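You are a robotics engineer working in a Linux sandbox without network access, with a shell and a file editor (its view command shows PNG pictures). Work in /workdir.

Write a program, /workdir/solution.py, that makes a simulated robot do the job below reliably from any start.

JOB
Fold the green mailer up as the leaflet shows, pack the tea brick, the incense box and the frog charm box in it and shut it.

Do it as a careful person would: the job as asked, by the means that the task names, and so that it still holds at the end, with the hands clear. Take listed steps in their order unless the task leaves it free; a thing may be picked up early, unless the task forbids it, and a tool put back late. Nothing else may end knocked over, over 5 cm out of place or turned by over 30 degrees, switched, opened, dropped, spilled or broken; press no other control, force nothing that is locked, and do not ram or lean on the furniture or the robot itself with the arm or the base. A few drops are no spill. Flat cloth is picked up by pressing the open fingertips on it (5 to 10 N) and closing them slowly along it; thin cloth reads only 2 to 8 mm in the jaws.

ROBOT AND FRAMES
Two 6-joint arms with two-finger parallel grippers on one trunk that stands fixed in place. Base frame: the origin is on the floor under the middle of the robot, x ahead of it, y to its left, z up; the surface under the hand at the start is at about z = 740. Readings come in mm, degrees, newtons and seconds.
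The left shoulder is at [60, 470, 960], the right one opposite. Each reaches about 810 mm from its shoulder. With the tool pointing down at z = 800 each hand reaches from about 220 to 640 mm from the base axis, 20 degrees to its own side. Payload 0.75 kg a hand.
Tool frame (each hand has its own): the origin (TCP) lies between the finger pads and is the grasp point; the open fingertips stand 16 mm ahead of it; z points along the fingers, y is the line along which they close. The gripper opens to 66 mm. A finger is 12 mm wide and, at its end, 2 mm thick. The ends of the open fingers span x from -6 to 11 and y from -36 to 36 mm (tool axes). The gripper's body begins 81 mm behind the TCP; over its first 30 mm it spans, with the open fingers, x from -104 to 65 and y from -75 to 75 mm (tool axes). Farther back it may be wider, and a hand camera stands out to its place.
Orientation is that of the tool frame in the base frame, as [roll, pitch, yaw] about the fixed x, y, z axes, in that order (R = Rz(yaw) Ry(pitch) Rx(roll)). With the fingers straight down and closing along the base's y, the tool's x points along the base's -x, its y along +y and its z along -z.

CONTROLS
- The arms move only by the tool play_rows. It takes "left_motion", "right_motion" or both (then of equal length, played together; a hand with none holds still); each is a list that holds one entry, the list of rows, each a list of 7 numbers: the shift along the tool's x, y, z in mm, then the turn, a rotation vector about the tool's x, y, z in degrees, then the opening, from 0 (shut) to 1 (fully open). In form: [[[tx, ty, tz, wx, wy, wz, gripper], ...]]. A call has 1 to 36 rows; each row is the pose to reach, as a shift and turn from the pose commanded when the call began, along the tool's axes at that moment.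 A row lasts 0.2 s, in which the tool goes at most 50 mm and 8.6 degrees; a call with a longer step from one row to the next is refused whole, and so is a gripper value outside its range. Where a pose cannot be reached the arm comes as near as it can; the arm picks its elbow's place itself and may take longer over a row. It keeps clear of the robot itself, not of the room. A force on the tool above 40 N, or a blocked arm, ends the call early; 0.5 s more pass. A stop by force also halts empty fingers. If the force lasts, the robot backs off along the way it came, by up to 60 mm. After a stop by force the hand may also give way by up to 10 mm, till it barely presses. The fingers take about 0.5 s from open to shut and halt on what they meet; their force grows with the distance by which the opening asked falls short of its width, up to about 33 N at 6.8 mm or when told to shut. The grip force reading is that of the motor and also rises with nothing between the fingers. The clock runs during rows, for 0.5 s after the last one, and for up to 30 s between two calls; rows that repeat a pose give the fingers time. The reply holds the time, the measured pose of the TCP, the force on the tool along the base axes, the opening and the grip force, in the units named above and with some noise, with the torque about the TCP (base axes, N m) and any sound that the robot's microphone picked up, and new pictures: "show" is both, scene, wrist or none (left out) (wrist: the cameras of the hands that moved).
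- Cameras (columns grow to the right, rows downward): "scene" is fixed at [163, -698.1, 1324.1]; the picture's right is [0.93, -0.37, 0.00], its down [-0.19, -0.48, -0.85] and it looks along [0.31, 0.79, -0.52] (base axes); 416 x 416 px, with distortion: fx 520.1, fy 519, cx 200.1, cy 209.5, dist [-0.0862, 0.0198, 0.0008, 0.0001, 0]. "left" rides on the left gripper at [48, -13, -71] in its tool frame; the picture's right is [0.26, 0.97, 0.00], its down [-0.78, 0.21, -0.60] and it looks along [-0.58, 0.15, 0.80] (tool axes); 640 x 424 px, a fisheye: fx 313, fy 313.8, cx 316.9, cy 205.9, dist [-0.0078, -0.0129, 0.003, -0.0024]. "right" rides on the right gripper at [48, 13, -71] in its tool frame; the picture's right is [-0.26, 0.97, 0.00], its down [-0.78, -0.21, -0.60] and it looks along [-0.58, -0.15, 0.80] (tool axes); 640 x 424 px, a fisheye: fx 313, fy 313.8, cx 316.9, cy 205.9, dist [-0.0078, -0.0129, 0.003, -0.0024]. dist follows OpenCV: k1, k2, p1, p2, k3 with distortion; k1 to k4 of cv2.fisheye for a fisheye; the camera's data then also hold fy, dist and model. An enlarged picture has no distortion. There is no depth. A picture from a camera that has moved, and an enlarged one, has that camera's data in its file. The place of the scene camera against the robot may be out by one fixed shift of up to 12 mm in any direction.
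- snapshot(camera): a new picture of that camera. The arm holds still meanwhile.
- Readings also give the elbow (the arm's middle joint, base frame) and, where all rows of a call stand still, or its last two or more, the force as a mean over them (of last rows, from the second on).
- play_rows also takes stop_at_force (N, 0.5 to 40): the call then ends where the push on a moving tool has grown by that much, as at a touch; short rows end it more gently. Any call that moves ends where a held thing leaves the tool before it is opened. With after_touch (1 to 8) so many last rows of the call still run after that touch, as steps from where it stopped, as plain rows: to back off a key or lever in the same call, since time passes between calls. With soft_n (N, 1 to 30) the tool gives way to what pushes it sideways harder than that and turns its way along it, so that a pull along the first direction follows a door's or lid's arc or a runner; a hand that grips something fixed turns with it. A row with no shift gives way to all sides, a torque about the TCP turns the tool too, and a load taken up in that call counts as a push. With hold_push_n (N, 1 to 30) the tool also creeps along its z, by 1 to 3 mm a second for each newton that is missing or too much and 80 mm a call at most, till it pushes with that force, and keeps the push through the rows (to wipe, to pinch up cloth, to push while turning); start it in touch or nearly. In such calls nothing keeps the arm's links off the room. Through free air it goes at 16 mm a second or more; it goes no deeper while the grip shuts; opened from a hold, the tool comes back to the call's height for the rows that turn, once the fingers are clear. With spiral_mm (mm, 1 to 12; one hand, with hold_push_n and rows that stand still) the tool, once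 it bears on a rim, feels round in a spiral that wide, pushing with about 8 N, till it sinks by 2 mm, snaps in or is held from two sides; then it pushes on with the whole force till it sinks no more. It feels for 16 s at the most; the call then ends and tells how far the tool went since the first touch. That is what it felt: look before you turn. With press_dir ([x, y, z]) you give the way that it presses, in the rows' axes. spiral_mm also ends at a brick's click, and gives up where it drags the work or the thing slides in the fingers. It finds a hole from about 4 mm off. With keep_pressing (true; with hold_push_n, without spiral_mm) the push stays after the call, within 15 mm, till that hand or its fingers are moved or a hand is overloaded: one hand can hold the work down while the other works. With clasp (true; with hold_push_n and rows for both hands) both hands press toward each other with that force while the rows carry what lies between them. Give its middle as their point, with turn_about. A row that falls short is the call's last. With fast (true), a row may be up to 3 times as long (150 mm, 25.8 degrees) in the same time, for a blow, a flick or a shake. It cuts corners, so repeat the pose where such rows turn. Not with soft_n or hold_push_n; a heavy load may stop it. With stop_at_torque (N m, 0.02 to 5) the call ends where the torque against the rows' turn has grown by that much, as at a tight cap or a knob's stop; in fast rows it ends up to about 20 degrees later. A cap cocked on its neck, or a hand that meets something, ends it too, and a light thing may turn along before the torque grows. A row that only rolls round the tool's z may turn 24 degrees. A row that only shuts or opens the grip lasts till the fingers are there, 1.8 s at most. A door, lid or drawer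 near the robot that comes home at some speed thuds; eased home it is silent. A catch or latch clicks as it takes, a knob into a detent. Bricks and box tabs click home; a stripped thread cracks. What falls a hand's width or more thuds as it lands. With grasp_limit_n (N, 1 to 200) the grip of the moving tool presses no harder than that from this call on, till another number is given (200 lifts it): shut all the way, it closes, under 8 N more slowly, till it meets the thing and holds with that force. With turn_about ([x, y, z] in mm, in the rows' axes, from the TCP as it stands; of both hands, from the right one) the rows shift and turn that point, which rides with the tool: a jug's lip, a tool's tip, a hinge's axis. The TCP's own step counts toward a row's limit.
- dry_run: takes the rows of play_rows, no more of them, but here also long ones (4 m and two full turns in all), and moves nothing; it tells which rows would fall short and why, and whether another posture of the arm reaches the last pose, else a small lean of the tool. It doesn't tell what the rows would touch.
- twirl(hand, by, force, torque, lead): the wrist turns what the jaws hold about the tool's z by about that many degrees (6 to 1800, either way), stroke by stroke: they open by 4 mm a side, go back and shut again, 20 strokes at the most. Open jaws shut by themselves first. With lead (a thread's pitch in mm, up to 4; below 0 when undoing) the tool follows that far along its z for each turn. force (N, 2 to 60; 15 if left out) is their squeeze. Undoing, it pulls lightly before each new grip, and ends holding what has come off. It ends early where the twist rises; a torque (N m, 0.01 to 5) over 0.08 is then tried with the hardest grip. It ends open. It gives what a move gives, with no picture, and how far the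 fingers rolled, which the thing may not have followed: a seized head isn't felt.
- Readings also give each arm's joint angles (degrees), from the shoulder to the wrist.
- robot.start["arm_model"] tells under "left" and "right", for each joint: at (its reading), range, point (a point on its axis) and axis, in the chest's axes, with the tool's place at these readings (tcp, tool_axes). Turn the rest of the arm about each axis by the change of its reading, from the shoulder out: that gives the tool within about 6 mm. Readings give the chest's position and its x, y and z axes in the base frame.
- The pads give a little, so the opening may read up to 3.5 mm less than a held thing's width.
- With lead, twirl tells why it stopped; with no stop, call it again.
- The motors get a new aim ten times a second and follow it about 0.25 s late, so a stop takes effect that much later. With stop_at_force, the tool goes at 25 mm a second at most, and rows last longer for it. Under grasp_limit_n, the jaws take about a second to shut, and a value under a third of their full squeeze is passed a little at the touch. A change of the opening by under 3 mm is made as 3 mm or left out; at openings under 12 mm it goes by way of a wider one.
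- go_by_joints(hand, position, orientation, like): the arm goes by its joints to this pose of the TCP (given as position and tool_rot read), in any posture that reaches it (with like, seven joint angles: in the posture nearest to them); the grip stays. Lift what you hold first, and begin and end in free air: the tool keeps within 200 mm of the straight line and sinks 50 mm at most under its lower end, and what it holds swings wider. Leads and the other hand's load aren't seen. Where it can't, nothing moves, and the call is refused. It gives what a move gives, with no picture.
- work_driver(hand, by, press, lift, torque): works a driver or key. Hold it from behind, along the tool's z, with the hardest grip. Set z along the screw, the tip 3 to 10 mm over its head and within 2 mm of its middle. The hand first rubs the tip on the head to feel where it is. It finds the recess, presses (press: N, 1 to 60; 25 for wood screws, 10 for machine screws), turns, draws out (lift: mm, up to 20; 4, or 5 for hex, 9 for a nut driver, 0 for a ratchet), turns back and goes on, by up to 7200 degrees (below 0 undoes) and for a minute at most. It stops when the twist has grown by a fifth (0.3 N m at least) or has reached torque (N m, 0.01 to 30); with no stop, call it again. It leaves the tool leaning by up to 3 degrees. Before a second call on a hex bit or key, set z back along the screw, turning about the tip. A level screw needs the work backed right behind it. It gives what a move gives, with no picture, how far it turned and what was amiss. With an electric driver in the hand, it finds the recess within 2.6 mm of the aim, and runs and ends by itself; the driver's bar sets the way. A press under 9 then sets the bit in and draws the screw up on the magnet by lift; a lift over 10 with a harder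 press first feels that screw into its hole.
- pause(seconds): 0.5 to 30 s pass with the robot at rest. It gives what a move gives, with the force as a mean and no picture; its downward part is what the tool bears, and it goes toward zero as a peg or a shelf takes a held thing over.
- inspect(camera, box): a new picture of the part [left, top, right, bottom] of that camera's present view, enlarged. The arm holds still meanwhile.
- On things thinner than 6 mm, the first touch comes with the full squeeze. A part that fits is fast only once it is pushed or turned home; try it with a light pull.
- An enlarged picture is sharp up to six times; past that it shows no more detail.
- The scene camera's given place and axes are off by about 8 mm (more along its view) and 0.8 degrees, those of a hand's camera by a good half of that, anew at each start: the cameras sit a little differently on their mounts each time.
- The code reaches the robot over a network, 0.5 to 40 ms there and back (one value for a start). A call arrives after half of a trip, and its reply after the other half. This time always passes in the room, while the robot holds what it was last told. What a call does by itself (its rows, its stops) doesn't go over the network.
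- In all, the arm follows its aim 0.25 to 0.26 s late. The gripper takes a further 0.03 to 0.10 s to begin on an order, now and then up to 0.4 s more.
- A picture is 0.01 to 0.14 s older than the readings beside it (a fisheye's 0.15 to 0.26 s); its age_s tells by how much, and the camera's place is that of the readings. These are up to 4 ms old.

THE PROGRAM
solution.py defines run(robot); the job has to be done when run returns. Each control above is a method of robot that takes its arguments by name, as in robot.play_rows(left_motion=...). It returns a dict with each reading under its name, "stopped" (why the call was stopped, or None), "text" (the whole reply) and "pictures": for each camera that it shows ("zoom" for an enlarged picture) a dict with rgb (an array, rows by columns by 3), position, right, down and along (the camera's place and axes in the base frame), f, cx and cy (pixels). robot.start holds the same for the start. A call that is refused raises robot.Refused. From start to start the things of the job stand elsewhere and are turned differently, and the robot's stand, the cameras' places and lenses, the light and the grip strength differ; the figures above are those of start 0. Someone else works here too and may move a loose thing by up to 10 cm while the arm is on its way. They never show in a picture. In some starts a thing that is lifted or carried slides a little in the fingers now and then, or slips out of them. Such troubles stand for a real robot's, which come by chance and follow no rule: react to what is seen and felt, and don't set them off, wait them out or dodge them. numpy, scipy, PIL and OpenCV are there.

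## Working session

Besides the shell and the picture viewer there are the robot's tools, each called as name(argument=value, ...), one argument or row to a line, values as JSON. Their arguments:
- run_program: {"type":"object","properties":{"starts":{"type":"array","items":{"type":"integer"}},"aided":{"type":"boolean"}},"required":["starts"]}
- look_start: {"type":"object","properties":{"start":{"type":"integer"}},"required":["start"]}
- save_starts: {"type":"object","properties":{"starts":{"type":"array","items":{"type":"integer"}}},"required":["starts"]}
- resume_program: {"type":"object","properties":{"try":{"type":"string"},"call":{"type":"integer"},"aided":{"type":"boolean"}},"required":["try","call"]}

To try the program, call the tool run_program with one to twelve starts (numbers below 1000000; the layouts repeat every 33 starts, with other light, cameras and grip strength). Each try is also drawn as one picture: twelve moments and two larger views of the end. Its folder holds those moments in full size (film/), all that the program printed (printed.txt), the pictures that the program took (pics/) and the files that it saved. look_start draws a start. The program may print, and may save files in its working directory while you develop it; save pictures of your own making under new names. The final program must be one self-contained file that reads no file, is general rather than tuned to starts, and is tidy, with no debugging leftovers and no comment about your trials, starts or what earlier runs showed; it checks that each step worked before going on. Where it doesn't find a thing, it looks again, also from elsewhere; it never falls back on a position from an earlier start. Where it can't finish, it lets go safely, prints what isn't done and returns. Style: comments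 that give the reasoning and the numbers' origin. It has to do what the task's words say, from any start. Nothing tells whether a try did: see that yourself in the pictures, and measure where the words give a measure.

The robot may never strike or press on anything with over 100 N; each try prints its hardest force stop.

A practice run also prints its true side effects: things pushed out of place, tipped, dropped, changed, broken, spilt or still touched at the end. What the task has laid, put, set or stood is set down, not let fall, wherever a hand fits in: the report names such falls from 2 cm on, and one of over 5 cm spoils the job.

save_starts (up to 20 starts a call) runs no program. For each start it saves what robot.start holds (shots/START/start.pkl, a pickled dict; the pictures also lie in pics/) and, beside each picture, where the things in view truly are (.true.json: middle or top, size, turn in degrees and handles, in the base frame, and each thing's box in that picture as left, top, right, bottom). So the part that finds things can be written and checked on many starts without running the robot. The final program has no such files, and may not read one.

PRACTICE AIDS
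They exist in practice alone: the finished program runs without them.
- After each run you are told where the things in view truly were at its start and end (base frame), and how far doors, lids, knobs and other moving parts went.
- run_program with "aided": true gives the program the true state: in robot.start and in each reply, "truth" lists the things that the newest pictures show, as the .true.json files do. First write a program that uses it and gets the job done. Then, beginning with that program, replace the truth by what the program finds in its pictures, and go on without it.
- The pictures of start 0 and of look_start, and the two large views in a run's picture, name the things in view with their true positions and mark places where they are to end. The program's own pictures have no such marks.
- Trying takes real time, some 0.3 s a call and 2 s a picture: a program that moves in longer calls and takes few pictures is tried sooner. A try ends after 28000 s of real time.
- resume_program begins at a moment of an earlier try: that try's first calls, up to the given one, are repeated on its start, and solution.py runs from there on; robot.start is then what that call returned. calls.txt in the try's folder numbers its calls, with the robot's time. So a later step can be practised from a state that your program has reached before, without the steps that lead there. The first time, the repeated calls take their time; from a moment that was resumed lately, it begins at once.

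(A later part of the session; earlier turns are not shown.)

```bash
cd /workdir/src; cat a_math.py c_card.py
```

```text
import copy
import itertools
import re

import cv2
import numpy as np
from scipy.optimize import least_squares
from scipy.spatial import KDTree
from scipy.spatial.transform import Rotation

# Units are mm, degrees and newtons throughout.
X, Y, UP = np.eye(3)
NONE = np.zeros(3)
TABLE, TABLE_EDGE = 740.0, 250  # the height of its top, and an x beyond which there is sure to be table


class Trouble(Exception):
    """A step did not work; the text says what is amiss."""


def vec(*numbers):
    return np.array(numbers, float)


def sin(angle):
    return np.sin(np.radians(angle))


def cos(angle):
    return np.cos(np.radians(angle))


def atan2(y, x):
    return np.degrees(np.arctan2(y, x))


def wrap(angle):
    return (angle + 180) % 360 - 180


def norm(v):
    return float(np.linalg.norm(v))


def turn(vector):
    return Rotation.from_rotvec(np.radians(vector)).as_matrix()


def turn_of(matrix):
    return np.degrees(Rotation.from_matrix(matrix).as_rotvec())


def ry(angle):
    c, s = cos(angle), sin(angle)
    return np.array([[c, 0, s], [0, 1, 0], [-s, 0, c]])


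def rz(angle):
    c, s = cos(angle), sin(angle)
    return np.array([[c, -s, 0], [s, c, 0], [0, 0, 1]])


def upright(yaw, lean_x=0, lean_y=0):
    """A tool that points down with its camera looking toward `yaw` (it closes across that way),
    then leant so that the wrist goes toward +x and +y by the given angles."""
    return turn([-lean_y, lean_x, 0]) @ rz(yaw) @ ry(180)


def steps(first, last, most):
    """Values after `first` up to `last`, at most `most` apart."""
    return np.linspace(first, last, int(np.ceil(abs(last - first) / most - 1e-9)) + 1)[1:]


# ---------------------------------------------------------------------------------------------------------------
# The mailer
#
# Its frame has the origin on the table under the middle of the base, x toward the lid and y to the left. The
# die-cut was measured in enlarged pictures of the flat blank. The card is 3 mm thick and hinges about its middle.

CARD = 3.0
WALL, LID, TUCK, TUCK_END = 50.5, 117.6, 215.0, 277.7  # creases and end along x
EAR, WING, SIDE, TOP, INNER, INNER_END = 84.9, 77.1, 88.3, 155.2, 162.1, 228.1  # and along y
SIDE_CREASES = [('side', 1), ('top', 1), ('inner', 1)]
# Where the mailer is worked on (x, y, yaw): aslant while it is flat and long, then square before the robot.
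SLANT_PLACES, SQUARE_PLACE = [(350, -8, 45), (350, 8, -45)], (396, 0, 0)
BASE_POINTS = [(6, -40), (6, -20), (0, -40), (0, -20), (0, -55)]


def both(half):
    return half + [(x, -y) for x, y in half[::-1]]


def mirrored(outline, x=1, y=1):
    return [(a * x, b * y) for a, b in outline][::x * y]


def die_cut():
    """For each panel: the one it hangs on, the way from that to it, its crease's distance that way, its outline."""
    ear = [(116, EAR), (114.6, 106.7), (99.8, 132.1), (58, 132.1), (54.1, 128.2), (53.8, EAR)]
    wing = [(210.2, WING), (189.2, 135.8), (162, 135.8), (138.9, 115.7), (126.6, 99.5), (121.3, 85.1), (120.3, WING)]
    panels = {
        'base': (None, X, 0, both([(WALL, SIDE), (-WALL, SIDE)])),
        'front': ('base', -X, WALL, both([(-WALL, 86), (-117.8, 86), (-117.8, 10.8), (-110, 7.7), (-107, 2)])),
        'back': ('base', X, WALL, both([(LID, 86), (WALL, 86)])),
        'lid': ('back', X, LID, both([(TUCK, 78.1), (LID, 78.1)])),
        'tuck': ('lid', X, TUCK, both([(TUCK_END, 51.1), (274.6, 61.4), (266.3, 69.6), (255.8, 72.8), (TUCK, 72.8)]))}
    for s in (1, -1):
        panels['front ear', s] = ('front', s * Y, EAR, mirrored(ear, -1, s))
        panels['back ear', s] = ('back', s * Y, EAR, mirrored(ear, 1, s))
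        panels['wing', s] = ('lid', s * Y, WING, mirrored(wing, 1, s))
        panels['side', s] = ('base', s * Y, SIDE, mirrored([(52, SIDE), (52, TOP), (-52, TOP), (-52, SIDE)], 1, s))
        panels['top', s] = (('side', s), s * Y, TOP, mirrored([(48, TOP), (48, INNER), (-48, INNER), (-48, TOP)], 1, s))
        panels['inner', s] = (('top', s), s * Y, INNER, mirrored(
            [(48, INNER), (45, INNER_END), (9, INNER_END), (8, 231.2), (-8, 231.2), (-9, INNER_END), (-45, INNER_END),
             (-48, INNER)], 1, s))
    return {name: (parent, way, crease, np.c_[outline, np.full(len(outline), CARD / 2)])
            for name, (parent, way, crease, outline) in panels.items()}


def fill(outline, spacing=7):
    """Points over a flat panel and along its edges."""
    low, high = outline.min(0), outline.max(0)
    contour = outline[:, :2].astype(np.float32)
    inside = [(x, y, CARD / 2) for x in np.arange(low[0], high[0], spacing) for y in np.arange(low[1], high[1], spacing)
              if cv2.pointPolygonTest(contour, (x, y), False) > 0]
    edges = [np.linspace(a, b, int(norm(b - a) / spacing) + 2) for a, b in zip(outline, np.roll(outline, -1, 0))]
    return np.vstack([np.reshape(inside, (-1, 3))] + edges)


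PANELS = die_cut()
PANEL_POINTS = {name: fill(panel[3]) for name, panel in PANELS.items()}
CREASES = list(PANELS)[1:]  # each is named after the panel that it carries
FURTHER_CREASES = {'back': ['lid'], 'lid': ['tuck'], **{('side', s): [('top', s), ('inner', s)] for s in (1, -1)},
                   **{('top', s): [('inner', s)] for s in (1, -1)}}  # the parallel ones that each carries


def fold_range(name):
    """The angles that a crease can take."""
    return {'front': (-1, 165), 'back': (-1, 165), 'lid': (-30, 100), 'side': (-1, 92), 'top': (-6, 115), 'inner': (-6, 125)}.get(
        name if isinstance(name, str) else name[0], (-35, 175))


def folded(folds, axes=np.eye(3), shift=NONE):
    """For each panel the turn and shift that take it from the flat blank to its place."""
    placed = {None: (axes, shift)}
    for name, (parent, way, crease, _) in PANELS.items():
        axes, shift = placed[parent]
        hinge, fold = way * crease + UP * CARD / 2, turn(np.cross(way, UP) * folds.get(name, 0))
        placed[name] = axes @ fold, shift + axes @ (hinge - fold @ hinge)
    return placed


def set_after(angle):
    """Where a crease comes to rest after being bent this far: it keeps a good half, beyond the first 10 degrees."""
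    return .57 * max(angle - 10, 0)


class Flap:
    """Creases that are bent together, and the point of a panel's cut edge by which they are worked."""

    def __init__(self, creases, panel, edge):
        self.creases, self.panel, self.edge = creases, panel, edge
        self.way = PANELS[panel][1]

    def along(self, angle):
        """The way from the crease to the edge, when the flap is bent by `angle`."""
        return self.way * cos(angle) + UP * sin(angle)

    def tool(self, stance, lean):
        """A hand that leans the flap's way. The stance tells how far it looks, and leans, to the left of that."""
        look, aside = stance
        return turn(np.cross(UP, self.way) * lean) @ rz(atan2(self.way[1], self.way[0])) @ upright(look, 0, aside)


class Mailer:
    """Where the mailer lies and how far each crease is folded."""

    def __init__(self, x, y, yaw, folds=()):
        self.x, self.y, self.yaw = x, y, yaw
        self.folds = {**dict.fromkeys(PANELS, 0.0), **dict(folds)}

    @property
    def origin(self):
        return vec(self.x, self.y, TABLE)

    def changed(self, changes):
        """A copy with other values for 'x', 'y', 'yaw' or folds."""
        place = [changes.get(k, getattr(self, k)) for k in ('x', 'y', 'yaw')]
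        return Mailer(*place, {name: changes.get(name, fold) for name, fold in self.folds.items()})

    def value(self, key):
        return self.folds[key] if key in self.folds else getattr(self, key)

    def placements(self):
        return folded(self.folds, rz(self.yaw), self.origin)

    def cloud(self, without=()):
        placed = self.placements()
        return np.vstack([points @ placed[name][0].T + placed[name][1] for name, points in PANEL_POINTS.items()
                          if name not in without] + [np.zeros((0, 3))])


ASIDE = (0, 12, -12, 24, -24)
STANCES = list(itertools.product((90, -90), ASIDE))  # in which the jaws close across a flap's edge
FRONT_FLAP = Flap(['front'], 'front', (-117.8, 45))
TUCK_FLAP = Flap(['tuck'], 'tuck', (TUCK_END, 20))
INNER_FLAP = Flap(SIDE_CREASES[1:], ('inner', 1), (22, INNER_END))


class Item:
    """One of the three small boxes. Its yaw is that of its long side; the jaws close across that."""

    def __init__(self, name, size, text, hues):
        self.name, self.size, self.text, self.hues = name, vec(*size), text, hues
        self.at, self.yaw = None, 0.  # the middle of its underside, in the base frame

    def cloud(self):
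        half = self.size * (.5, .5, 0)
        return block_points(-half, self.size - half, 8) @ rz(self.yaw).T + self.at

    def looks(self, x, y):
        """For each of its hues: how much of it there is at these points of its top, and where that counts. Each box
        bears the same frog's head, scaled to its width, over a line of text."""
        length, width, _ = self.size
        u, v, inset = np.abs(x) / width, y / width, np.minimum(length / 2 - np.abs(x), width / 2 - np.abs(y))
        eye = np.hypot(u - .142, v - .27)
        ink = ((np.hypot(u / .277, (v - .107) / .18) < 1) | (eye < .092)) & (eye > .045)
        ink = ink + .5 * (np.abs(x) < self.text[0] / 2) * (np.abs(y + .278 * width) < self.text[1] / 2)
        return {hue: look for hue, look in zip(self.hues, (((inset > 0) - ink, inset > -6), (ink, inset > 2))) if hue}


# Name, size, the length and height of the text on top, and the hues of box and print that stand out from the table.
ITEMS = [('tea brick', (75, 46, 17), (61, 6.4), (None, 'red')), ('incense box', (70, 36, 16), (48, 8), ('purple', None)),
         ('frog charm box', (48, 44, 17), (40, 4.2), ('yellow', 'green'))]
```

```bash
cd /workdir/src; cat d_see.py
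```

```text
# ---------------------------------------------------------------------------------------------------------------
# Seeing the mailer

def project(picture, points):
    """Pixels of points given in the base frame."""
    offset = np.atleast_2d(points) - picture['position']
    x, y, z = (offset @ picture[k] for k in ('right', 'down', 'along'))
    k = picture.get('dist')
    if picture.get('model') == 'fisheye':
        radius = np.hypot(x, y) + 1e-9
        angle = np.arctan2(radius, z)
        inner = np.minimum(angle, 1.3) ** 2  # the lens's polynomial means nothing outside the picture
        scale = angle * (1 + inner * (k[0] + inner * (k[1] + inner * (k[2] + inner * k[3])))) / radius
        u, v = x * scale, y * scale
    else:
        u, v = x / np.maximum(z, 1), y / np.maximum(z, 1)
        if k is not None:
            square = np.minimum(u * u + v * v, 1)
            scale = 1 + square * (k[0] + square * k[1])
            u, v = u * scale, v * scale
    return np.c_[picture['f'] * u + picture['cx'], picture.get('fy', picture['f']) * v + picture['cy']]


def developed(picture):
    """The picture with more layers. The card's faces are green, and its cut edges are thin brown lines: `brown` is
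    blind to grey and to that green. Brightness counts against the pale table, which fills much of any picture."""
    rgb = cv2.GaussianBlur(picture['rgb'].astype(np.float32), (0, 0), .7) + 6
    rgb /= np.percentile(rgb.mean(2), 85)
    green, bright, brown = 2 * rgb[..., 1] / (rgb[..., 0] + rgb[..., 2]) - 1, rgb.mean(2), rgb @ np.float32((.55, .45, -1))
    line = cv2.GaussianBlur(brown, (0, 0), .9) - cv2.GaussianBlur(brown, (0, 0), 3)
    line[cv2.dilate(cv2.morphologyEx(np.uint8(np.abs(brown) > .15), cv2.MORPH_OPEN, np.ones((6, 6))), np.ones((9, 9))) > 0] = 0
    # Votes for and against card being there. The dark hands and floor tell nothing, nor does print on the card.
    is_card = ((green > .25) & (bright > .12) & (brown < .15)) | (line > .02)
    _, patches, sizes, _ = cv2.connectedComponentsWithStats(np.uint8((bright > .48) & ~is_card), connectivity=4)
    votes = np.float32(is_card) - ((patches > 0) & (sizes[patches, cv2.CC_STAT_AREA] > 2500))
    votes, line_votes = (cv2.resize(layer, None, fx=.5, fy=.5) for layer in (votes, np.clip(line / .015 - 1, 0, 1)))
    return dict(picture, colour=rgb, green=green, bright=bright, line=line, votes=votes, line_votes=line_votes,
                no_line=np.float32(cv2.dilate(line_votes, np.ones((5, 5))) < .1))


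def sample(layer, pixels, outside=-1.):
    pixels = pixels.astype(np.float32)
    rows = pixels.reshape(-1, 1, 2) if pixels.ndim == 2 else pixels
    found = cv2.remap(layer, rows[..., 0], rows[..., 1], cv2.INTER_LINEAR, borderValue=outside)
    return found.reshape(pixels.shape[:-1])


def shifted(picture, change):
    spin = turn(change[3:])
    return dict(picture, position=picture['position'] + change[:3],
                **{k: spin @ picture[k] for k in ('right', 'down', 'along')})


def search_blank(pictures, cell=4):
    """The flat blank's rough place: the best match of its shape with the green seen on the table."""
    x, y = np.meshgrid(np.arange(-200, 960, cell), np.arange(-640, 640, cell), indexing='ij')
    ground = np.stack([x, y, np.full(x.shape, TABLE + CARD)], -1).reshape(-1, 3)
    votes = np.zeros(x.shape, np.float32)
    for picture in pictures:
        pixels = project(picture, ground).reshape(*x.shape, 2)
        votes += sample(picture['votes'], pixels / 2, 0)
    votes = np.clip(votes / 2, -1, 1)
    half, best = 320 // cell, (-1e9,)
    for yaw in range(-180, 180, 3):
        shape = np.zeros((2 * half + 1,) * 2, np.float32)
        for panel in PANELS.values():
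            cv2.fillPoly(shape, [np.int32((panel[3] @ rz(yaw).T)[:, 1::-1] / cell + half + .5)], 1)
        shape = 2 * shape - cv2.dilate(shape, np.ones((13, 13)))
        _, score, _, (column, row) = cv2.minMaxLoc(cv2.matchTemplate(votes, shape, cv2.TM_CCORR) / np.abs(shape).sum())
        best = max(best, (score, x[row + half, 0], y[0, column + half], yaw))
    return Mailer(*map(float, best[1:])), best[0]


def edge_samples(spacing=4):
    """Points along all the panels' edges on the flat blank: the panel's number, the point, the edge's direction."""
    found = []
    for number, (_, _, _, outline) in enumerate(PANELS.values()):
        for a, b in zip(outline, np.roll(outline, -1, 0)):
            length = norm(b - a)
            found += [(number, a + s * (b - a) / length, (b - a) / length)
                      for s in np.linspace(.5, length - .5, int(length / spacing) + 2)]
    return map(np.array, zip(*found))


def panel_map():
    """The flat blank drawn with two cells to the mm, each holding the number of its panel or -1."""
    cells = np.full((1200, 1200), -1, np.int16)
    for number, (_, _, _, outline) in enumerate(PANELS.values()):
        cv2.fillPoly(cells, [np.int32(16 * (outline[:, 1::-1] + 300))], number, shift=3)
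    return cells


def panel_at(points):
    cells = np.clip(2 * points[..., :2] + 600.5, 0, 1199).astype(int)
    return PANEL_MAP[cells[..., 0], cells[..., 1]]


PANEL_MAP = panel_map()
EDGE_PANELS, EDGE_POINTS, EDGE_WAYS = edge_samples()
EDGE_OUTWARD = np.cross(EDGE_WAYS, UP)
EDGE_IS_CUT = panel_at(EDGE_POINTS + EDGE_OUTWARD) < 0
EDGE_STARTS = np.flatnonzero(np.diff(EDGE_PANELS)) + 1


class Sight:
    """How a given mailer would look in a picture."""

    def __init__(self, picture, mailer):
        self.picture, placed = picture, mailer.placements()
        self.axes, self.shifts = (np.array([placed[name][k] for name in PANELS]) for k in (0, 1))

    def pixels(self, panels, flat):
        return project(self.picture, np.einsum('nij,nj->ni', self.axes[panels], flat) + self.shifts[panels])

    def drawn(self, outlines, scale):
        mask = np.zeros((np.array(self.picture['green'].shape) * scale).astype(int), np.float32)
        for outline in outlines:
            for corners in np.split(np.int32(((outline + .5) * scale - .5) * 8), EDGE_STARTS):
                cv2.fillPoly(mask, [corners], 1, shift=3)
        return mask

    def cut_edges(self):
        """The samples of cut edges that face the camera and are not behind a panel."""
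        eyes = np.einsum('pji,pj->pi', self.axes, self.picture['position'] - self.shifts)
        rays = eyes[EDGE_PANELS] - EDGE_POINTS
        facing = np.flatnonzero(EDGE_IS_CUT & ((rays * EDGE_OUTWARD).sum(1) > .4 * np.linalg.norm(rays, axis=1)))
        panels = EDGE_PANELS[facing]
        rays = -np.einsum('nij,nj->ni', self.axes[panels], rays[facing]) @ self.axes
        share = (CARD / 2 - eyes[:, 2:]) / (rays[..., 2] + 1e-9)
        hit = panel_at(eyes[:, None] + share[..., None] * rays) == np.arange(len(PANELS))[:, None]
        return facing[~(hit & (share > 0) & (share < .99)).any(0)]

    def silhouette(self):
        return self.drawn([self.pixels(EDGE_PANELS, EDGE_POINTS)], .5)

    def agreement(self):
        """About the number of pixels that speak for this mailer, less those against it."""
        at, picture = self.pixels(EDGE_PANELS, EDGE_POINTS), self.picture
        lines = np.zeros_like(picture['line_votes'])
        cells = np.int32(at[self.cut_edges()] / 2)
        cells = cells[((cells >= 0) & (cells < lines.shape[::-1])).all(1)]
        lines[cells[:, 1], cells[:, 0]] = 1
        return 4 * (np.vdot(self.drawn([at], .5), picture['votes']) - np.vdot(lines, picture['no_line'])
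                    + 2 * np.vdot(cv2.dilate(lines, np.ones((5, 5))), picture['line_votes']))

    def misfit(self):
        """The number of pixels that are table well within the model, or card that goes on well beyond it."""
        mask, votes = self.silhouette(), self.picture['votes']
        _, patches = cv2.connectedComponents(cv2.morphologyEx(np.uint8(votes > .5), cv2.MORPH_OPEN, np.ones((3, 3))))
        card = np.isin(patches, patches[(mask > 0) & (patches > 0)])
        wrong = (cv2.erode(mask, np.ones((3, 3))) > 0) & (votes < -.5) | (cv2.dilate(mask, np.ones((3, 3))) == 0) & card
        return 4 * int(cv2.morphologyEx(np.uint8(wrong), cv2.MORPH_OPEN, np.ones((3, 3))).sum())

    def other_green(self):
        """The parts of the picture with green that is not the mailer's, such as the leaflet's."""
        green = np.uint8((self.picture['votes'] > .5) & (cv2.dilate(self.silhouette(), np.ones((7, 7))) == 0))
        return cv2.dilate(cv2.morphologyEx(green, cv2.MORPH_OPEN, np.ones((3, 3))), np.ones((11, 11))) > 0

    def matches(self, span):
        """Pairs points of the model's edges with the nearest edge in the picture, within `span` pixels across it.
        Gives panels, points on the flat blank, the pixels found and the edges' normals."""
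        at = self.pixels(EDGE_PANELS, EDGE_POINTS)
        across = (self.pixels(EDGE_PANELS, EDGE_POINTS + EDGE_WAYS) - at)[:, ::-1] * (1, -1)
        across /= np.linalg.norm(across, axis=1)[:, None] + 1e-9
        faces = [EDGE_POINTS + side * CARD / 2 * UP for side in (1, -1)]
        outlines = [self.pixels(EDGE_PANELS, face) for face in faces]
        mask, walk, found = self.drawn([at, *outlines], 1), np.arange(-span - 3, span + 3.1, .5), []

        def add(chosen, flat, pixels, normals, strength_along):
            if len(chosen):
                strength = strength_along(pixels[chosen, None] + normals[chosen, None] * walk[:, None])
                a, b, c = strength[:, :-2], strength[:, 1:-1], strength[:, 2:]
                peaks = (b > a) & (b >= c) & (b > 1) & (b > .4 * strength.max(1)[:, None])
                where = walk[7:-7] + .25 * (a - c) / np.minimum(a + c - 2 * b, -1e-9)
                nearest = where[np.arange(len(chosen)), np.where(peaks, np.abs(where), 1e9).argmin(1)]
                chosen, nearest = chosen[peaks.any(1)], nearest[peaks.any(1)]
                found.append((EDGE_PANELS[chosen], flat[chosen], pixels[chosen] + normals[chosen] * nearest[:, None], normals[chosen]))

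        def step(line):
            """From card, green or brown, up to something paler that is not green."""
            green, bright, brown = (sample(self.picture[layer], line, 0) for layer in ('green', 'bright', 'line'))
            fits = ((green[:, :-12] > .25) | (brown[:, 3:-9] > .02)) & (green[:, 12:] < .15) & (bright[:, 12:] > .3)
            return fits * (bright[:, 8:-4] - bright[:, 4:-8]) / .06

        for (face, outline), way in itertools.product(zip(faces, outlines), (across, -across)):
            around = sample(mask, outline[:, None] + way[:, None] * vec(-2, 1.6, 4, 7)[:, None])
            add(np.flatnonzero((around[:, 0] > .5) & (np.abs(around[:, 1:]).max(1) < .25)), face, outline, way, step)
        add(self.cut_edges(), EDGE_POINTS, at, across, lambda line: sample(self.picture['line'], line, 0)[:, 6:-6] / .015)
        return [np.concatenate(parts) for parts in zip(*found)] or [np.zeros(0, int), np.zeros((0, 3)), *np.zeros((2, 0, 2))]

    def misses(self, matches):
        panels, flat, found, normals = matches
        return ((self.pixels(panels, flat) - found) * normals).sum(1)


def robust_fit(misses, first, span):
    return least_squares(misses, first, loss='soft_l1' if span > 8 else 'cauchy', f_scale=max(.7, span / 6))


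def fit_camera(picture, mailer, spans):
    """The shift and turn of the camera that lay the model on the blank, or None if nothing does."""
    change = np.zeros(6)
    for span in spans:
        matches = Sight(shifted(picture, change), mailer).matches(span)
        if len(matches[0]) < 80:
            return None
        fit = robust_fit(lambda c: np.r_[Sight(shifted(picture, c), mailer).misses(matches), c[:3] / 30, c[3:] / 8],
                         change, span)
        change = fit.x
    return change if np.median(np.abs(fit.fun)) < .4 else None


def fit_arms(views, mailer):
    """Finds the arms' errors and the blank's place from views (arm, joints, picture); returns the place and how
    many views of the worse arm agree with it."""
    arms = list({arm.name: arm for arm, _, _ in views}.values())
    # How large each error may be: the wrist sags most, and the foot is tied loosely since only the gap between
    # the two arms matters.
    spread = np.tile([.5, .5, .5, 1.5, 3, .5, 8, 3, 2, 3, 3, 3, .5, .5, .5], len(arms))
    for spans in ((40, 25, 15, 8, 5, 3), (20, 10, 5, 3, 3)):
        changes = [fit_camera(arm.camera(picture, q), mailer, spans) for arm, q, picture in views]
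        fitted = [(arm, q, picture, shifted(arm.camera(picture, q), change))
                  for (arm, q, picture), change in zip(views, changes) if change is not None]

        def misses(values):
            errors = dict(zip(arms, values[3:].reshape(-1, 15)))
            spin, origin = rz(values[2] - mailer.yaw), vec(*values[:2], TABLE)
            found = []
            for arm, q, picture, seen in fitted:
                camera = arm.camera(picture, q, errors[arm])
                found += [camera['position'] - origin - spin @ (seen['position'] - mailer.origin),
                          120 * sum(np.cross(spin @ seen[k], camera[k]) for k in ('right', 'down', 'along'))]
            return np.r_[np.ravel(found), values[3:] / spread]

        first = np.r_[mailer.x, mailer.y, mailer.yaw, np.ravel([arm.errors for arm in arms])]
        fit = least_squares(misses, first, loss='soft_l1')
        for arm, errors in zip(arms, fit.x[3:].reshape(-1, 15)):
            arm.errors = errors
        mailer = Mailer(*fit.x[:3])
    agree = np.abs(fit.fun[:6 * len(fitted)]).reshape(-1, 6).max(1) < 4
    return mailer, min(sum(ok and view[0] is arm for ok, view in zip(agree, fitted)) for arm in arms)


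def search_mailer(mailer, ranges, merit):
    """The mailer of most merit, found by changing one thing at a time: each crease through its range, alone or with
    the next one bent back by as much, and then the place."""
    def tried(best, changes):
        options = [best[1].changed(change) for change in changes]
        return max([best, *((merit(option), option) for option in options)], key=lambda option: option[0])

    best = merit(mailer), mailer
    for _ in range(3):
        before = best[0]
        for name, (low, high) in ranges.items():
            folds, angles = best[1].folds, np.arange(low, high, 5.)
            best = tried(best, [{name: a} for a in angles] + [
                {name: a, other: np.clip(folds[other] + folds[name] - a, *ranges[other])}
                for a in angles for other in FURTHER_CREASES.get(name, ()) if other in ranges])
        for step in (24, 12, 6, 3):
            was = None
            while was is not best:
                was, best = best, tried(best, ({key: best[1].value(key) + way * step * unit} for way in (1, -1)
                                               for key, unit in (('x', 1), ('y', 1), ('yaw', .4))))
        if best[0] < before + 100:
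            break
    return best[1]


def fit_mailer(pictures, mailer, spreads):
    """Lays the mailer's edges on those in the pictures. Each crease is held to its angle by its spread, and each
    camera to its place by what the calibration leaves: some 0.7 mm and 0.15 degrees."""
    spreads = {'x': 10, 'y': 10, 'yaw': 4, **spreads}
    first = np.r_[[mailer.value(key) for key in spreads], np.zeros(6 * len(pictures))]
    weights = 3 / np.r_[list(spreads.values()), np.tile([.7] * 3 + [.15] * 3, len(pictures))]

    def sights(values):
        moved = mailer.changed(dict(zip(spreads, values)))
        return [Sight(shifted(picture, change), moved) for picture, change in zip(pictures, values[len(spreads):].reshape(-1, 6))]

    values = first
    for span in (12, 8, 5, 3):
        matches = [sight.matches(span) for sight in sights(values)]
        for _ in range(2):
            def misses(v):
                return np.concatenate([sight.misses(pairs) for sight, pairs in zip(sights(v), matches)])
            now = misses(values)
            slopes = np.array([(misses(values + step) - now) / .01 for step in .01 * np.eye(len(values))]).T
            trust = 1 / (1 + (now / (span / 3)) ** 2)
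            values = values - np.linalg.solve(slopes.T * trust @ slopes + np.diag(weights ** 2),
                                              slopes.T @ (trust * now) + weights ** 2 * (values - first))
    return mailer.changed({key: np.clip(value, *fold_range(key)) if key in CREASES else value for key, value in zip(spreads, values)})


def track_mailer(pictures, guesses, creases):
    """The mailer in the pictures, and its misfit with them. A step has left it near one of the guesses, most likely
    the first. Only if none of that fits are the creases searched that they all agree on, and the table around."""
    worked = {name: fold_range(name) for name in creases if len({guess.folds[name] for guess in guesses}) > 1}
    others = {name: np.clip(guesses[0].folds[name] + vec(-45, 45), *fold_range(name)) for name in creases}

    def surprise(mailer, guess):
        off = {name: abs(mailer.folds[name] - guess.folds[name]) for name in CREASES}
        return 60 * (guess is not guesses[0]) + norm(mailer.origin - guess.origin) + sum(
            min(3 * angle, 90) if name in worked else min(8 * angle, 200) for name, angle in off.items())

    def merit(mailer):
        return sum(Sight(picture, mailer).agreement() for picture in pictures) - min(surprise(mailer, guess) for guess in guesses)

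    def elsewhere(mailer):
        shifts = itertools.product(range(-120, 121, 30), range(-120, 121, 30), range(-40, 41, 20))
        return max((Mailer(mailer.x + x, mailer.y + y, mailer.yaw + yaw, mailer.folds) for x, y, yaw in shifts), key=merit)

    starts = guesses
    for ranges in (worked, {**others, **worked}):
        mailer = max((search_mailer(start, ranges, merit) for start in starts), key=merit)
        mailer = fit_mailer(pictures, mailer, {name: 12 if name in worked or mailer.folds[name] != guesses[0].folds[name] else 3
                                               for name in creases})
        # A model that lies on nothing at all has no misfit, but the real mailer fills thousands of pixels.
        misfit = max(2000 - merit(mailer), *(Sight(picture, mailer).misfit() for picture in pictures))
        if misfit < 80:
            break
        starts = [mailer, elsewhere(guesses[0])] if misfit > 500 else [mailer]
    return mailer, misfit


def hue_layer(picture, hue):
    """From 0 to 1, how much each pixel has of the hue, against the table. Ratios of colours hold in shadow too."""
    table = np.median(picture['colour'][np.abs(picture['bright'] - .9) < .15], axis=0)
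    red, green, blue = np.moveaxis(np.log(picture['colour'] / table), 2, 0)
    amount, none, full = {'red': (np.minimum(red - green, red - blue) - np.maximum(green - blue - .3, 0), .12, .65),
                          'green': (np.minimum(green - red, green - blue), 0, .3),
                          'purple': (np.minimum(blue - green, 3 * (red - green)), .08, .28),
                          'yellow': (np.minimum(red - blue, green - blue) - 2 * np.maximum(green - red - .15, 0), .3, .85)}[hue]
    return np.clip((amount - none) / (full - none), 0, 1)


def find_item(picture, item, around, reach):
    """The best match of the item's top with the picture, coarse to fine, within `reach` of a point on the surface that
    it lies on. Gives its worth (1 is perfect, 0 no better than bare table), place and yaw."""
    layers, at, yaw = {hue: hue_layer(picture, hue) for hue in item.hues if hue}, vec(*around), 0
    for cell, reach, turns in ((3, reach, range(0, 360, 12)), (1, 6, range(-8, 9, 2)), (.5, 1.5, np.arange(-1.5, 2, .5))):
        def soft(layer):
            return cv2.GaussianBlur(np.float32(layer), (0, 0), max(1.5 / cell, .8))
        half, shift, best = int(50 / cell), int(reach / cell), (-1e9,)
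        x, y = cell * np.mgrid[-half - shift:half + shift + 1, -half - shift:half + shift + 1]
        pixels = project(picture, at + np.c_[x.ravel(), y.ravel(), np.full(x.size, item.size[2])]).reshape(*x.shape, 2)
        seen = {hue: soft(sample(layer, pixels, 0)) for hue, layer in layers.items()}
        x, y = (grid[shift:-shift, shift:-shift] for grid in (x, y))
        for angle in yaw + vec(*turns):
            worth = 0
            for hue, (look, counts) in item.looks(x * cos(angle) + y * sin(angle), y * cos(angle) - x * sin(angle)).items():
                look = soft(look) * counts
                worth += (2 * cv2.matchTemplate(seen[hue], look, cv2.TM_CCORR)
                          - cv2.matchTemplate(seen[hue] ** 2, np.float32(counts), cv2.TM_CCORR)) / np.vdot(look, look)
            _, top, _, (column, row) = cv2.minMaxLoc(worth / len(seen))
            best = max(best, (top, row - shift, column - shift, angle))
        at, yaw = at + cell * vec(*best[1:3], 0), best[3]
    return best[0], at, yaw
```

```bash
cd /workdir/src; cat j_plan.py k_look.py s_run.py f_job.py h_shut.py
```

```text
    # -- The steps in their order

    def recover(self):
        """After a step has gone wrong: whatever is carried is set down, and both hands back off."""
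        for arm in self.arms.values():
            try:
                if arm.load and arm.gap > 20:
                    self.put_back(arm)
                arm.load = None
                if not np.allclose(arm.goal, self.WATCH, atol=3):
                    self.let_go(arm)
            except Trouble:
                self.anchor(arm)
        self.hands_off()

    def put_back(self, arm):
        """Lowers the item that the arm carries to the table, or to the mailer's floor if it is over that."""
        pose = self.aim(arm)
        if abs(pose.at[0]) < 100 and 45 < abs(pose.at[1]) < 150:
            pose = pose.moved(Y * (170 * np.sign(pose.at[1]) - pose.at[1]))
        self.go(arm, pose, pose.moved((CARD + 5 - pose.at[2]) * UP), speed=6)
        self.release(arm, 5)

    def achieve(self, what, *stages, tries=3, look=None):
        """Works through the stages (action, test), looking after each action which is the last whose test holds.
        An action is told how often it has been tried."""
        tried = [0] * len(stages)
        while True:
            (look or self.locate)()
            stage = max((k + 1 for k, (_, test) in enumerate(stages) if test()), default=0)
            self.report_stage(what, stage, tried)
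            if stage == len(stages):
                return
            if tried[stage] == tries:
                raise Trouble(what)
            try:
                if not look:
                    self.keep_in_place(1 if tried[stage] else 2.2)
                stages[stage][0](tried[stage])
            except Trouble as trouble:
                self.report_trouble(trouble)
                self.recover()
                if look:
                    self.locate()
                    self.find_items()
            tried[stage] += 1

    def bent_by(self, angle, *creases):
        return lambda: self.fold(*creases) >= angle

    def place_blank(self, x, y, yaw):
        side, self.station = self.side, None
        try:
            self.achieve('sliding the mailer into place',
                         (lambda _: self.slide(x, y, yaw), lambda: self.astray(x, y, yaw) < 1), tries=5)
        except Trouble:
            if self.astray(x, y, yaw) > 4:
                raise
        finally:
            self.station = x, y, yaw
            self.face(side)

    def astray(self, x, y, yaw):
        return max(norm(self.mailer.origin - (x, y, TABLE)) / 8, abs(wrap(self.mailer.yaw - yaw)) / 3)

    def keep_in_place(self, limit):
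        """The strokes leave the arms little to spare, so a mailer that has strayed is brought back."""
        if self.station and self.astray(*self.station) > limit:
            self.place_blank(*self.station)

    def make_room(self):
        """The blank is laid aslant, so that both its ends are in reach, and what lies in the way is set aside. If there
        is no place for that yet, there is one once the blank has moved."""
        def bother(slant):
            needed = self.needed_room(slant)
            return abs(wrap(slant[2] - self.mailer.yaw)) / 25 + sum(
                1 if self.free_places(item, needed) else 4 for item in self.items if self.is_in_the_way(item, needed))
        slant = min(SLANT_PLACES, key=bother)
        for _ in range(2):
            needed = self.needed_room(slant)
            for item in self.items:
                self.achieve(f'setting the {item.name} aside', (lambda _: self.set_aside(item, needed), lambda: not (
                    self.is_in_the_way(item, needed) and self.free_places(item, needed))), look=lambda: None)
            if self.astray(*slant) < 1:
                break
            self.place_blank(*slant)
            self.find_items()
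        self.station = slant

    def raise_walls(self):
        """A crease keeps only half of its bend, so each wall is bent nearly flat onto the base."""
        near = -1 if self.mailer.yaw > 0 else 1
        self.face(near)
        self.achieve('lifting the front wall', (lambda n: self.scoop(FRONT_FLAP, 50, [(22, 35)], 12 + 1.5 * n),
                                                self.bent_by(12, 'front')), tries=6)
        self.mark('front1')
        self.face(-near)
        on_lid, on_side = [(160, -10), (150, -10), (140, -10), (140, -45), (126, -10)], [(0, -145), (0, -152)]
        self.achieve('raising the back wall',
                     (lambda n: self.scoop(TUCK_FLAP, 50, on_lid, 10 + 3 * n), self.bent_by(12, 'tuck')),
                     (lambda _: self.lift_by(TUCK_FLAP, 'back', 0, 120, [on_lid, on_side], -12), self.bent_by(40, 'back')),
                     (lambda _: self.raise_back(), self.bent_by(74, 'back')), tries=4)
        self.mark('back')
        self.place_blank(*SQUARE_PLACE)
        self.mark('square')
        self.achieve('raising the front wall', (lambda _: self.raise_front(), self.bent_by(74, 'front')))

    def fold_ears(self):
        for side, wall in itertools.product((1, -1), ('back', 'front')):
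            self.face(side)
            self.achieve('folding the ears in', (lambda _: self.fold_ear(wall, 170), self.bent_by(78, (wall + ' ear', 1))))
        self.mark('ears')

    def make_sides(self):
        self.achieve('standing the back wall up', (lambda n: self.stand_back_wall((-1, 1)[n % 2]), self.bent_by(81, 'back')))
        for side in (1, -1):
            self.face(side)
            self.achieve('raising the side walls and rolling them in',
                         (lambda n: self.scoop(INNER_FLAP, 66, [(12, 10), (6, 0), (6, -20), (0, -20)], 10 + 2 * n),
                          self.bent_by(15, *SIDE_CREASES[1:])),
                         (lambda _: self.lift_by(Flap(SIDE_CREASES[1:], ('inner', 1), (-10, INNER_END)), ('side', 1), 7, 70,
                                                 [BASE_POINTS] * 2, 0), self.bent_by(18, ('side', 1))),
                         (lambda n: self.roll_side(n == 3), lambda: ('side', self.side) not in self.creases), tries=4)
            self.mark(f'side{side}')
        self.hands_off()

    def is_inside(self, item):
        return np.abs(self.local(item)[0][:2] / (WALL, EAR)).max() < 1

    def pack(self):
        """The two long boxes go side by side on the floor, a fingertip apart, and the small one on the tea brick. That
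        leaves 30 mm at each end for the lid's wings, which come down aslant."""
        self.locate()
        self.keep_in_place(2.2)
        self.find_items()
        tea, side = self.items[0], np.sign(self.items[0].at[1])
        for item, y, height in zip(self.items, (23, -28, 16), (0, 0, tea.size[2])):
            self.achieve(f'packing the {item.name}', (lambda _: self.put_in(item, y * side, height), lambda: self.is_inside(item)),
                         look=lambda: None)
            self.packed.append(item)
        self.things.clear()

    def close_lid(self):
        self.face(1)
        self.achieve('folding the tuck flap', (lambda n: self.fold_tuck(112 + 8 * n), self.bent_by(45, 'tuck')))
        self.mark('tuck')
        last = 1 if self.mailer.yaw > 0 else -1  # the hand that the mailer is turned to suit goes on to shut it
        for side in (-last, last):
            self.face(side)
            self.achieve('folding the wings', (lambda n: self.fold_wing(171 + n), self.bent_by(86, ('wing', 1))))
        self.mark('wings')
        self.achieve('shutting the lid', (lambda _: self.shut(), self.bent_by(64, 'lid')),
                     (lambda _: self.press_lid(), self.bent_by(86, 'lid')))

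    # -- Looking

    def picture(self, arm):
        _, q, picture = self.photo(arm)
        return arm.camera(picture, q)

    def watch(self, arm):
        picture = shifted(self.picture(arm), arm.watch_error)
        picture['votes'][arm.other_green & (picture['votes'] > 0)] = 0
        return picture

    def locate(self, *pictures):
        """The free hands step back and look where the mailer is and how it is folded. If they can make no sense of
        what they see, a hand that holds it lets go and looks too."""
        free = [arm for arm in self.arms.values() if not (arm.push.any() or arm.load)]
        for arm in free:
            self.stand_back(arm)
        if not self.stirred:
            return
        guesses = [self.mailer, *self.earlier]
        self.mailer, misfit = track_mailer([*map(self.watch, free), *pictures], guesses, self.creases)
        self.earlier, self.stirred = [], False
        self.report_look(guesses, misfit, len(free), len(pictures))
        if misfit > 1000 and any(arm.push.any() for arm in self.arms.values()):
            self.earlier = guesses
            self.hands_off()
            self.locate()

    def sees(self, item, picture, around, reach, least=.58):
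        """Whether the item shows in the picture, noting where. Other things on the table match by 0.5 at the most."""
        worth, at, yaw = find_item(picture, item, around, reach)
        self.report_item(item, worth, at, yaw, least)
        if worth > least:
            item.at, item.yaw = at, yaw
            self.things[item.name] = item.cloud()
        return worth > least

    def find_items(self):
        """Each hand looks over its half of the table, from one place after another while an item is missing."""
        missing = [item for item in self.items if item not in self.packed]
        for q, arm in itertools.product(self.SEARCH + [self.WATCH] + self.SURVEY[:2], self.arms.values()):
            if missing:
                self.stand_back(self.arms[-arm.sign])
                self.swing(arm, vec(*q), 1)
                picture = self.picture(arm)
                missing = [item for item in missing if not self.sees(item, picture, (450, 200 * arm.sign, TABLE), 270)]
        self.hands_off()
        for item in missing:
            if not (self.locked and self.look_inside(item, CARD)):
                raise Trouble(f'the {item.name} is not to be seen')

    def look_at(self, item, arm):
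        """A hand that is over the item looks at it, and around it as far as someone may have moved it."""
        return self.sees(item, self.picture(arm), item.at, 120)

    def look_inside(self, item, height):
        """A hand looks down into the mailer. Glare may hide part of an item, but nothing else there is like it."""
        arm = self.arms[1]
        self.hands_off()
        self.face(1)
        self.approach(arm, [Pose((-20, 0, 125), upright(180, -self.LEAN), 1)])
        found = self.sees(item, self.picture(arm), self.mailer.origin + height * UP, 80, .42)
        self.stand_back(arm)
        return found

def run(robot):
    job = Job(robot)
    to_do = [('finding the mailer', job.survey), ('finding the three boxes', job.find_items), ('making room', job.make_room),
             ('raising the front and back walls', job.raise_walls), ('folding the ears in', job.fold_ears),
             ('making the side walls', job.make_sides), ('packing the three boxes', job.pack), ('shutting the mailer', job.close_lid)]
    try:
        while to_do:
            to_do[0][1]()
            del to_do[0]
        print('The mailer is folded, packed and shut.')
    except Exception as error:  # whatever it was, the hands have to let go
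        print(f'Gave up: {error}. Not done: {", ".join(what for what, _ in to_do)}.')
        try:
            job.recover()
        except Exception as error:
            print(f'The hands are not clear: {error}.')
# ---------------------------------------------------------------------------------------------------------------
# The job

class Job(Hands):
    # Joints from which a hand sees the blank. They differ as much as they can, so that the views tell the
    # errors of the arm's joints apart from those of the camera's mount.
    SURVEY = [(45, 5, 100, 0, 65, -20), (69, 39, 59, -36, 85, -112), (39, 54, 42, 9, 90, -144), (26, 30, 98, 51, 77, -43),
              (28, 1, 142, 70, 54, -42), (38, 21, 128, 149, 30, 75), (74, 45, 58, -13, 85, 76), (60, 5, 95, 0, 75, 40)]
    # From here a hand sees the whole mailer past its open fingers, and is out of the other's way.
    WATCH = (14, 5, 120, 66, 67, 18)
    # From these it sees its own half of the table.
    SEARCH = [(42, -26, 120, -4, 51, 129), (30, 17, 74, 6, 101, 11), (23, 20, 47, 34, 90, 120)]

    def survey(self):
        """Looks at the flat blank from many postures, which places it and calibrates both arms against it."""
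        for arm in self.arms.values():
            self.anchor(arm)
        self.park(self.arms[-1])
        for _ in range(3):
            views = []
            for arm in self.arms.values():
                for q in self.SURVEY + [self.SEARCH[0], self.WATCH]:
                    self.swing(arm, vec(*q), 1)
                    views.append(self.photo(arm))
                self.park(arm)
            mailer, _ = search_blank([arm.camera(picture, q) for arm, q, picture in views])
            mailer, agreeing = fit_arms(views, mailer)
            if agreeing >= 6:
                self.mailer = mailer
                return self.learn_watch(views[len(self.SURVEY) + 1::len(views) // 2])
        raise Trouble('the flat mailer was not found')

    def learn_watch(self, views):
        """The calibration leaves up to 3 mm in any one posture. For the one used most, that is taken out too."""
        for arm, q, picture in views:
            picture = arm.camera(picture, q)
            change = fit_camera(picture, self.mailer, (10, 5, 3, 3))
            arm.watch_error = np.zeros(6) if change is None else change
            arm.other_green = Sight(shifted(picture, arm.watch_error), self.mailer).other_green()

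    # -- The lid

    def fold_tuck(self, top):
        """Pinches the tuck flap from the side and rolls it over. A mere push would bend the lid's crease instead."""
        arm, first, rest = self.own, self.fold('tuck'), set_after(top)

        def stroke(look, slant):
            def at(angle, grip=0.):
                pose = Pose((TUCK + 33, 46, CARD / 2), rz(-slant) @ upright(look, 0, 90), grip)
                return self.riding('tuck', pose, {'tuck': angle})
            enter, leave = at(first, .5), at(rest, .5)
            return ([enter.moved(-55 * enter.axes[:, 2]), enter, at(first), at(first)], [at(a) for a in steps(first, top, 5)],
                    [*(at(a) for a in steps(top, rest, 8)), leave, leave, leave.moved(-55 * leave.axes[:, 2])])
        strokes = {(look, 0, slant): stroke(look, slant) for look in (0, 180) for slant in (10, 20, 30)}
        enter, roll, leave = self.ranked(arm, strokes, ['tuck'])[0]
        tuck = [self.shaped({'tuck': a}).cloud([name for name in PANELS if name != 'tuck']) for a in (60, 90, top)]
        self.hold_front(np.vstack([self.sweep(arm, enter + roll + leave), *tuck]), 22, 18)
        self.approach(arm, enter + roll + leave)
        self.go(arm, *enter, speed=10)
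        self.peek('pinched')
        self.go(arm, *roll)
        self.peek('rolled')
        self.go(arm, *leave, speed=10)
        self.expect({'tuck': rest})
        self.let_go(self.other)

    def hold_rim(self):
        """The other hand pins the box by the far side wall. Returns points on that hand."""
        arm, pose = self.other, self.on_rim(-1)
        if not arm.push.any() or norm(self.aim(arm).at - pose.at) > 8:
            self.hands_off()
            self.bear_down(arm, [pose.moved(vec(0, -35, 30)), pose.moved(12 * UP), pose], 22)
            self.check_hold()
        return hand_points(*arm.pose(arm.goal), arm.grip)

    def fold_wing(self, top):
        """One finger takes the wing round till it nearly lies on the lid, while the other backs the lid."""
        arm, wing, holder = self.own, ('wing', 1), self.hold_rim()
        first = self.fold(wing) - 15

        def stroke(look, lean):
            poses = []
            for angle in [first, *steps(first, top, 6)]:
                point = self.spot(wing, vec(LID + 52, WING + np.interp(angle, (40, 120), (46, 36)), -.5), {wing: angle})
                behind = self.spot('lid', vec(LID + 52, 0, -np.interp(angle, (90, 130), (12, .5))))[0]
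                axes = rz(np.interp(angle, (0, 80), (-25, 0))) @ upright(look, 0, lean)
                poses.append(finger_at(point, axes, X, np.clip((behind - point[0]) / 66, 0, 1)))
            leave = poses[:-int((top - 65) / 6):-2]
            return [poses[0].moved(-50 * poses[0].axes[:, 2]), *poses], leave + [leave[-1].moved(vec(0, 45, 30))]
        strokes = {(look, 0, lean): stroke(look, lean) for look in (90, -90) for lean in (50, 60, 70)}
        push, leave = self.ranked(arm, strokes, ['lid', wing], holder)[0]
        self.approach(arm, push + leave)
        self.go(arm, *push, speed=10)
        self.peek('wing')
        self.go(arm, *leave)
        self.expect({wing: set_after(top)})

    def shut(self):
        """One finger bends the tuck flap in while the other pushes the lid down."""
        arm, holder = self.own, self.hold_rim()
        lid, first = self.fold('lid'), self.fold('tuck') - 15

        def stroke(look, aside, y):
            def wedge(lid, tuck):
                shape, lean = {'lid': lid, 'tuck': tuck}, np.interp(lid, (0, 50, 72), (0, -18, -25))
                point = self.spot('tuck', vec(TUCK + np.interp(lid, (50, 72), (34, 22)), y, -.5), shape)
                normal, on_lid = self.placed('lid', shape)[0][:, 2], self.spot('lid', vec(TUCK, y, -.5), shape)
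                gap = (on_lid - point) @ normal / (ry(lean)[:, 0] @ normal) + np.interp(tuck, (60, 100), (15, 0))
                push = -UP * np.interp(tuck, (first + 15, first + 40), (0, 2.5))
                return finger_at(point, ry(lean) @ upright(look, 0, aside), X, np.clip(gap / 66, 0, 1), push)
            poses = [wedge(lid, tuck) for tuck in [first, *steps(first, 118, 6)]]
            poses += [wedge(angle, np.interp(angle, (50, 72), (118, 106))) for angle in steps(lid, 72, 3)]
            last = poses[-1]
            on_lid = self.placed('lid', {'lid': 72})
            point = on_lid[0].T @ (last.at + last.axes[:, 1] * np.sign(last.axes[0, 1]) * 33 * last.grip - on_lid[1])
            press = [finger_at(self.spot('lid', point, {'lid': angle}), ry(np.interp(angle, (72, 78), (-25, 3))) @ upright(look, 0, aside),
                               -X, np.interp(angle, (72, 75, 80), (last.grip, last.grip + .05, 1)), -5 * UP) for angle in steps(72, 90, 1.5)]
            return [poses[0].moved(-30 * poses[0].axes[:, 2]), *poses], press
        strokes = {(look, 0, aside, y): stroke(look, aside, y) for look in (90, -90) for aside in (15, 20, 25, 30) for y in (-25, -10)}
        carry, press = self.ranked(arm, strokes, ['lid', 'tuck', 'front'], holder)[0]
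        self.approach(arm, carry + press)
        self.go(arm, *carry[:-8], speed=10)
        self.peek('carried')
        self.go(arm, *carry[-8:], speed=10)
        self.peek('entered')
        self.go(arm, *press, speed=8)
        self.peek('down')
        for force in (12, 20):
            self.go(arm, *[press[-1].moved(push=-force * UP)] * 2)
        self.peek('pressed')
        self.expect({'lid': 90, 'tuck': 90})
        self.let_go(self.other)
        self.hands_off()

    def press_lid(self):
        """Presses home a lid whose flaps have entered the box. Each press takes it some 7 mm further."""
        pose = Pose(self.spot('lid', vec(TUCK - 12, 0, 0)), upright(180, -self.LEAN))
        self.hands_off()
        self.bear_down(self.own, [pose.moved(height * UP) for height in (40, 12, 0)], 18)
        for _ in range(4):
            self.press(self.own, 18)
        self.expect({'lid': 90})
        self.hands_off()
```

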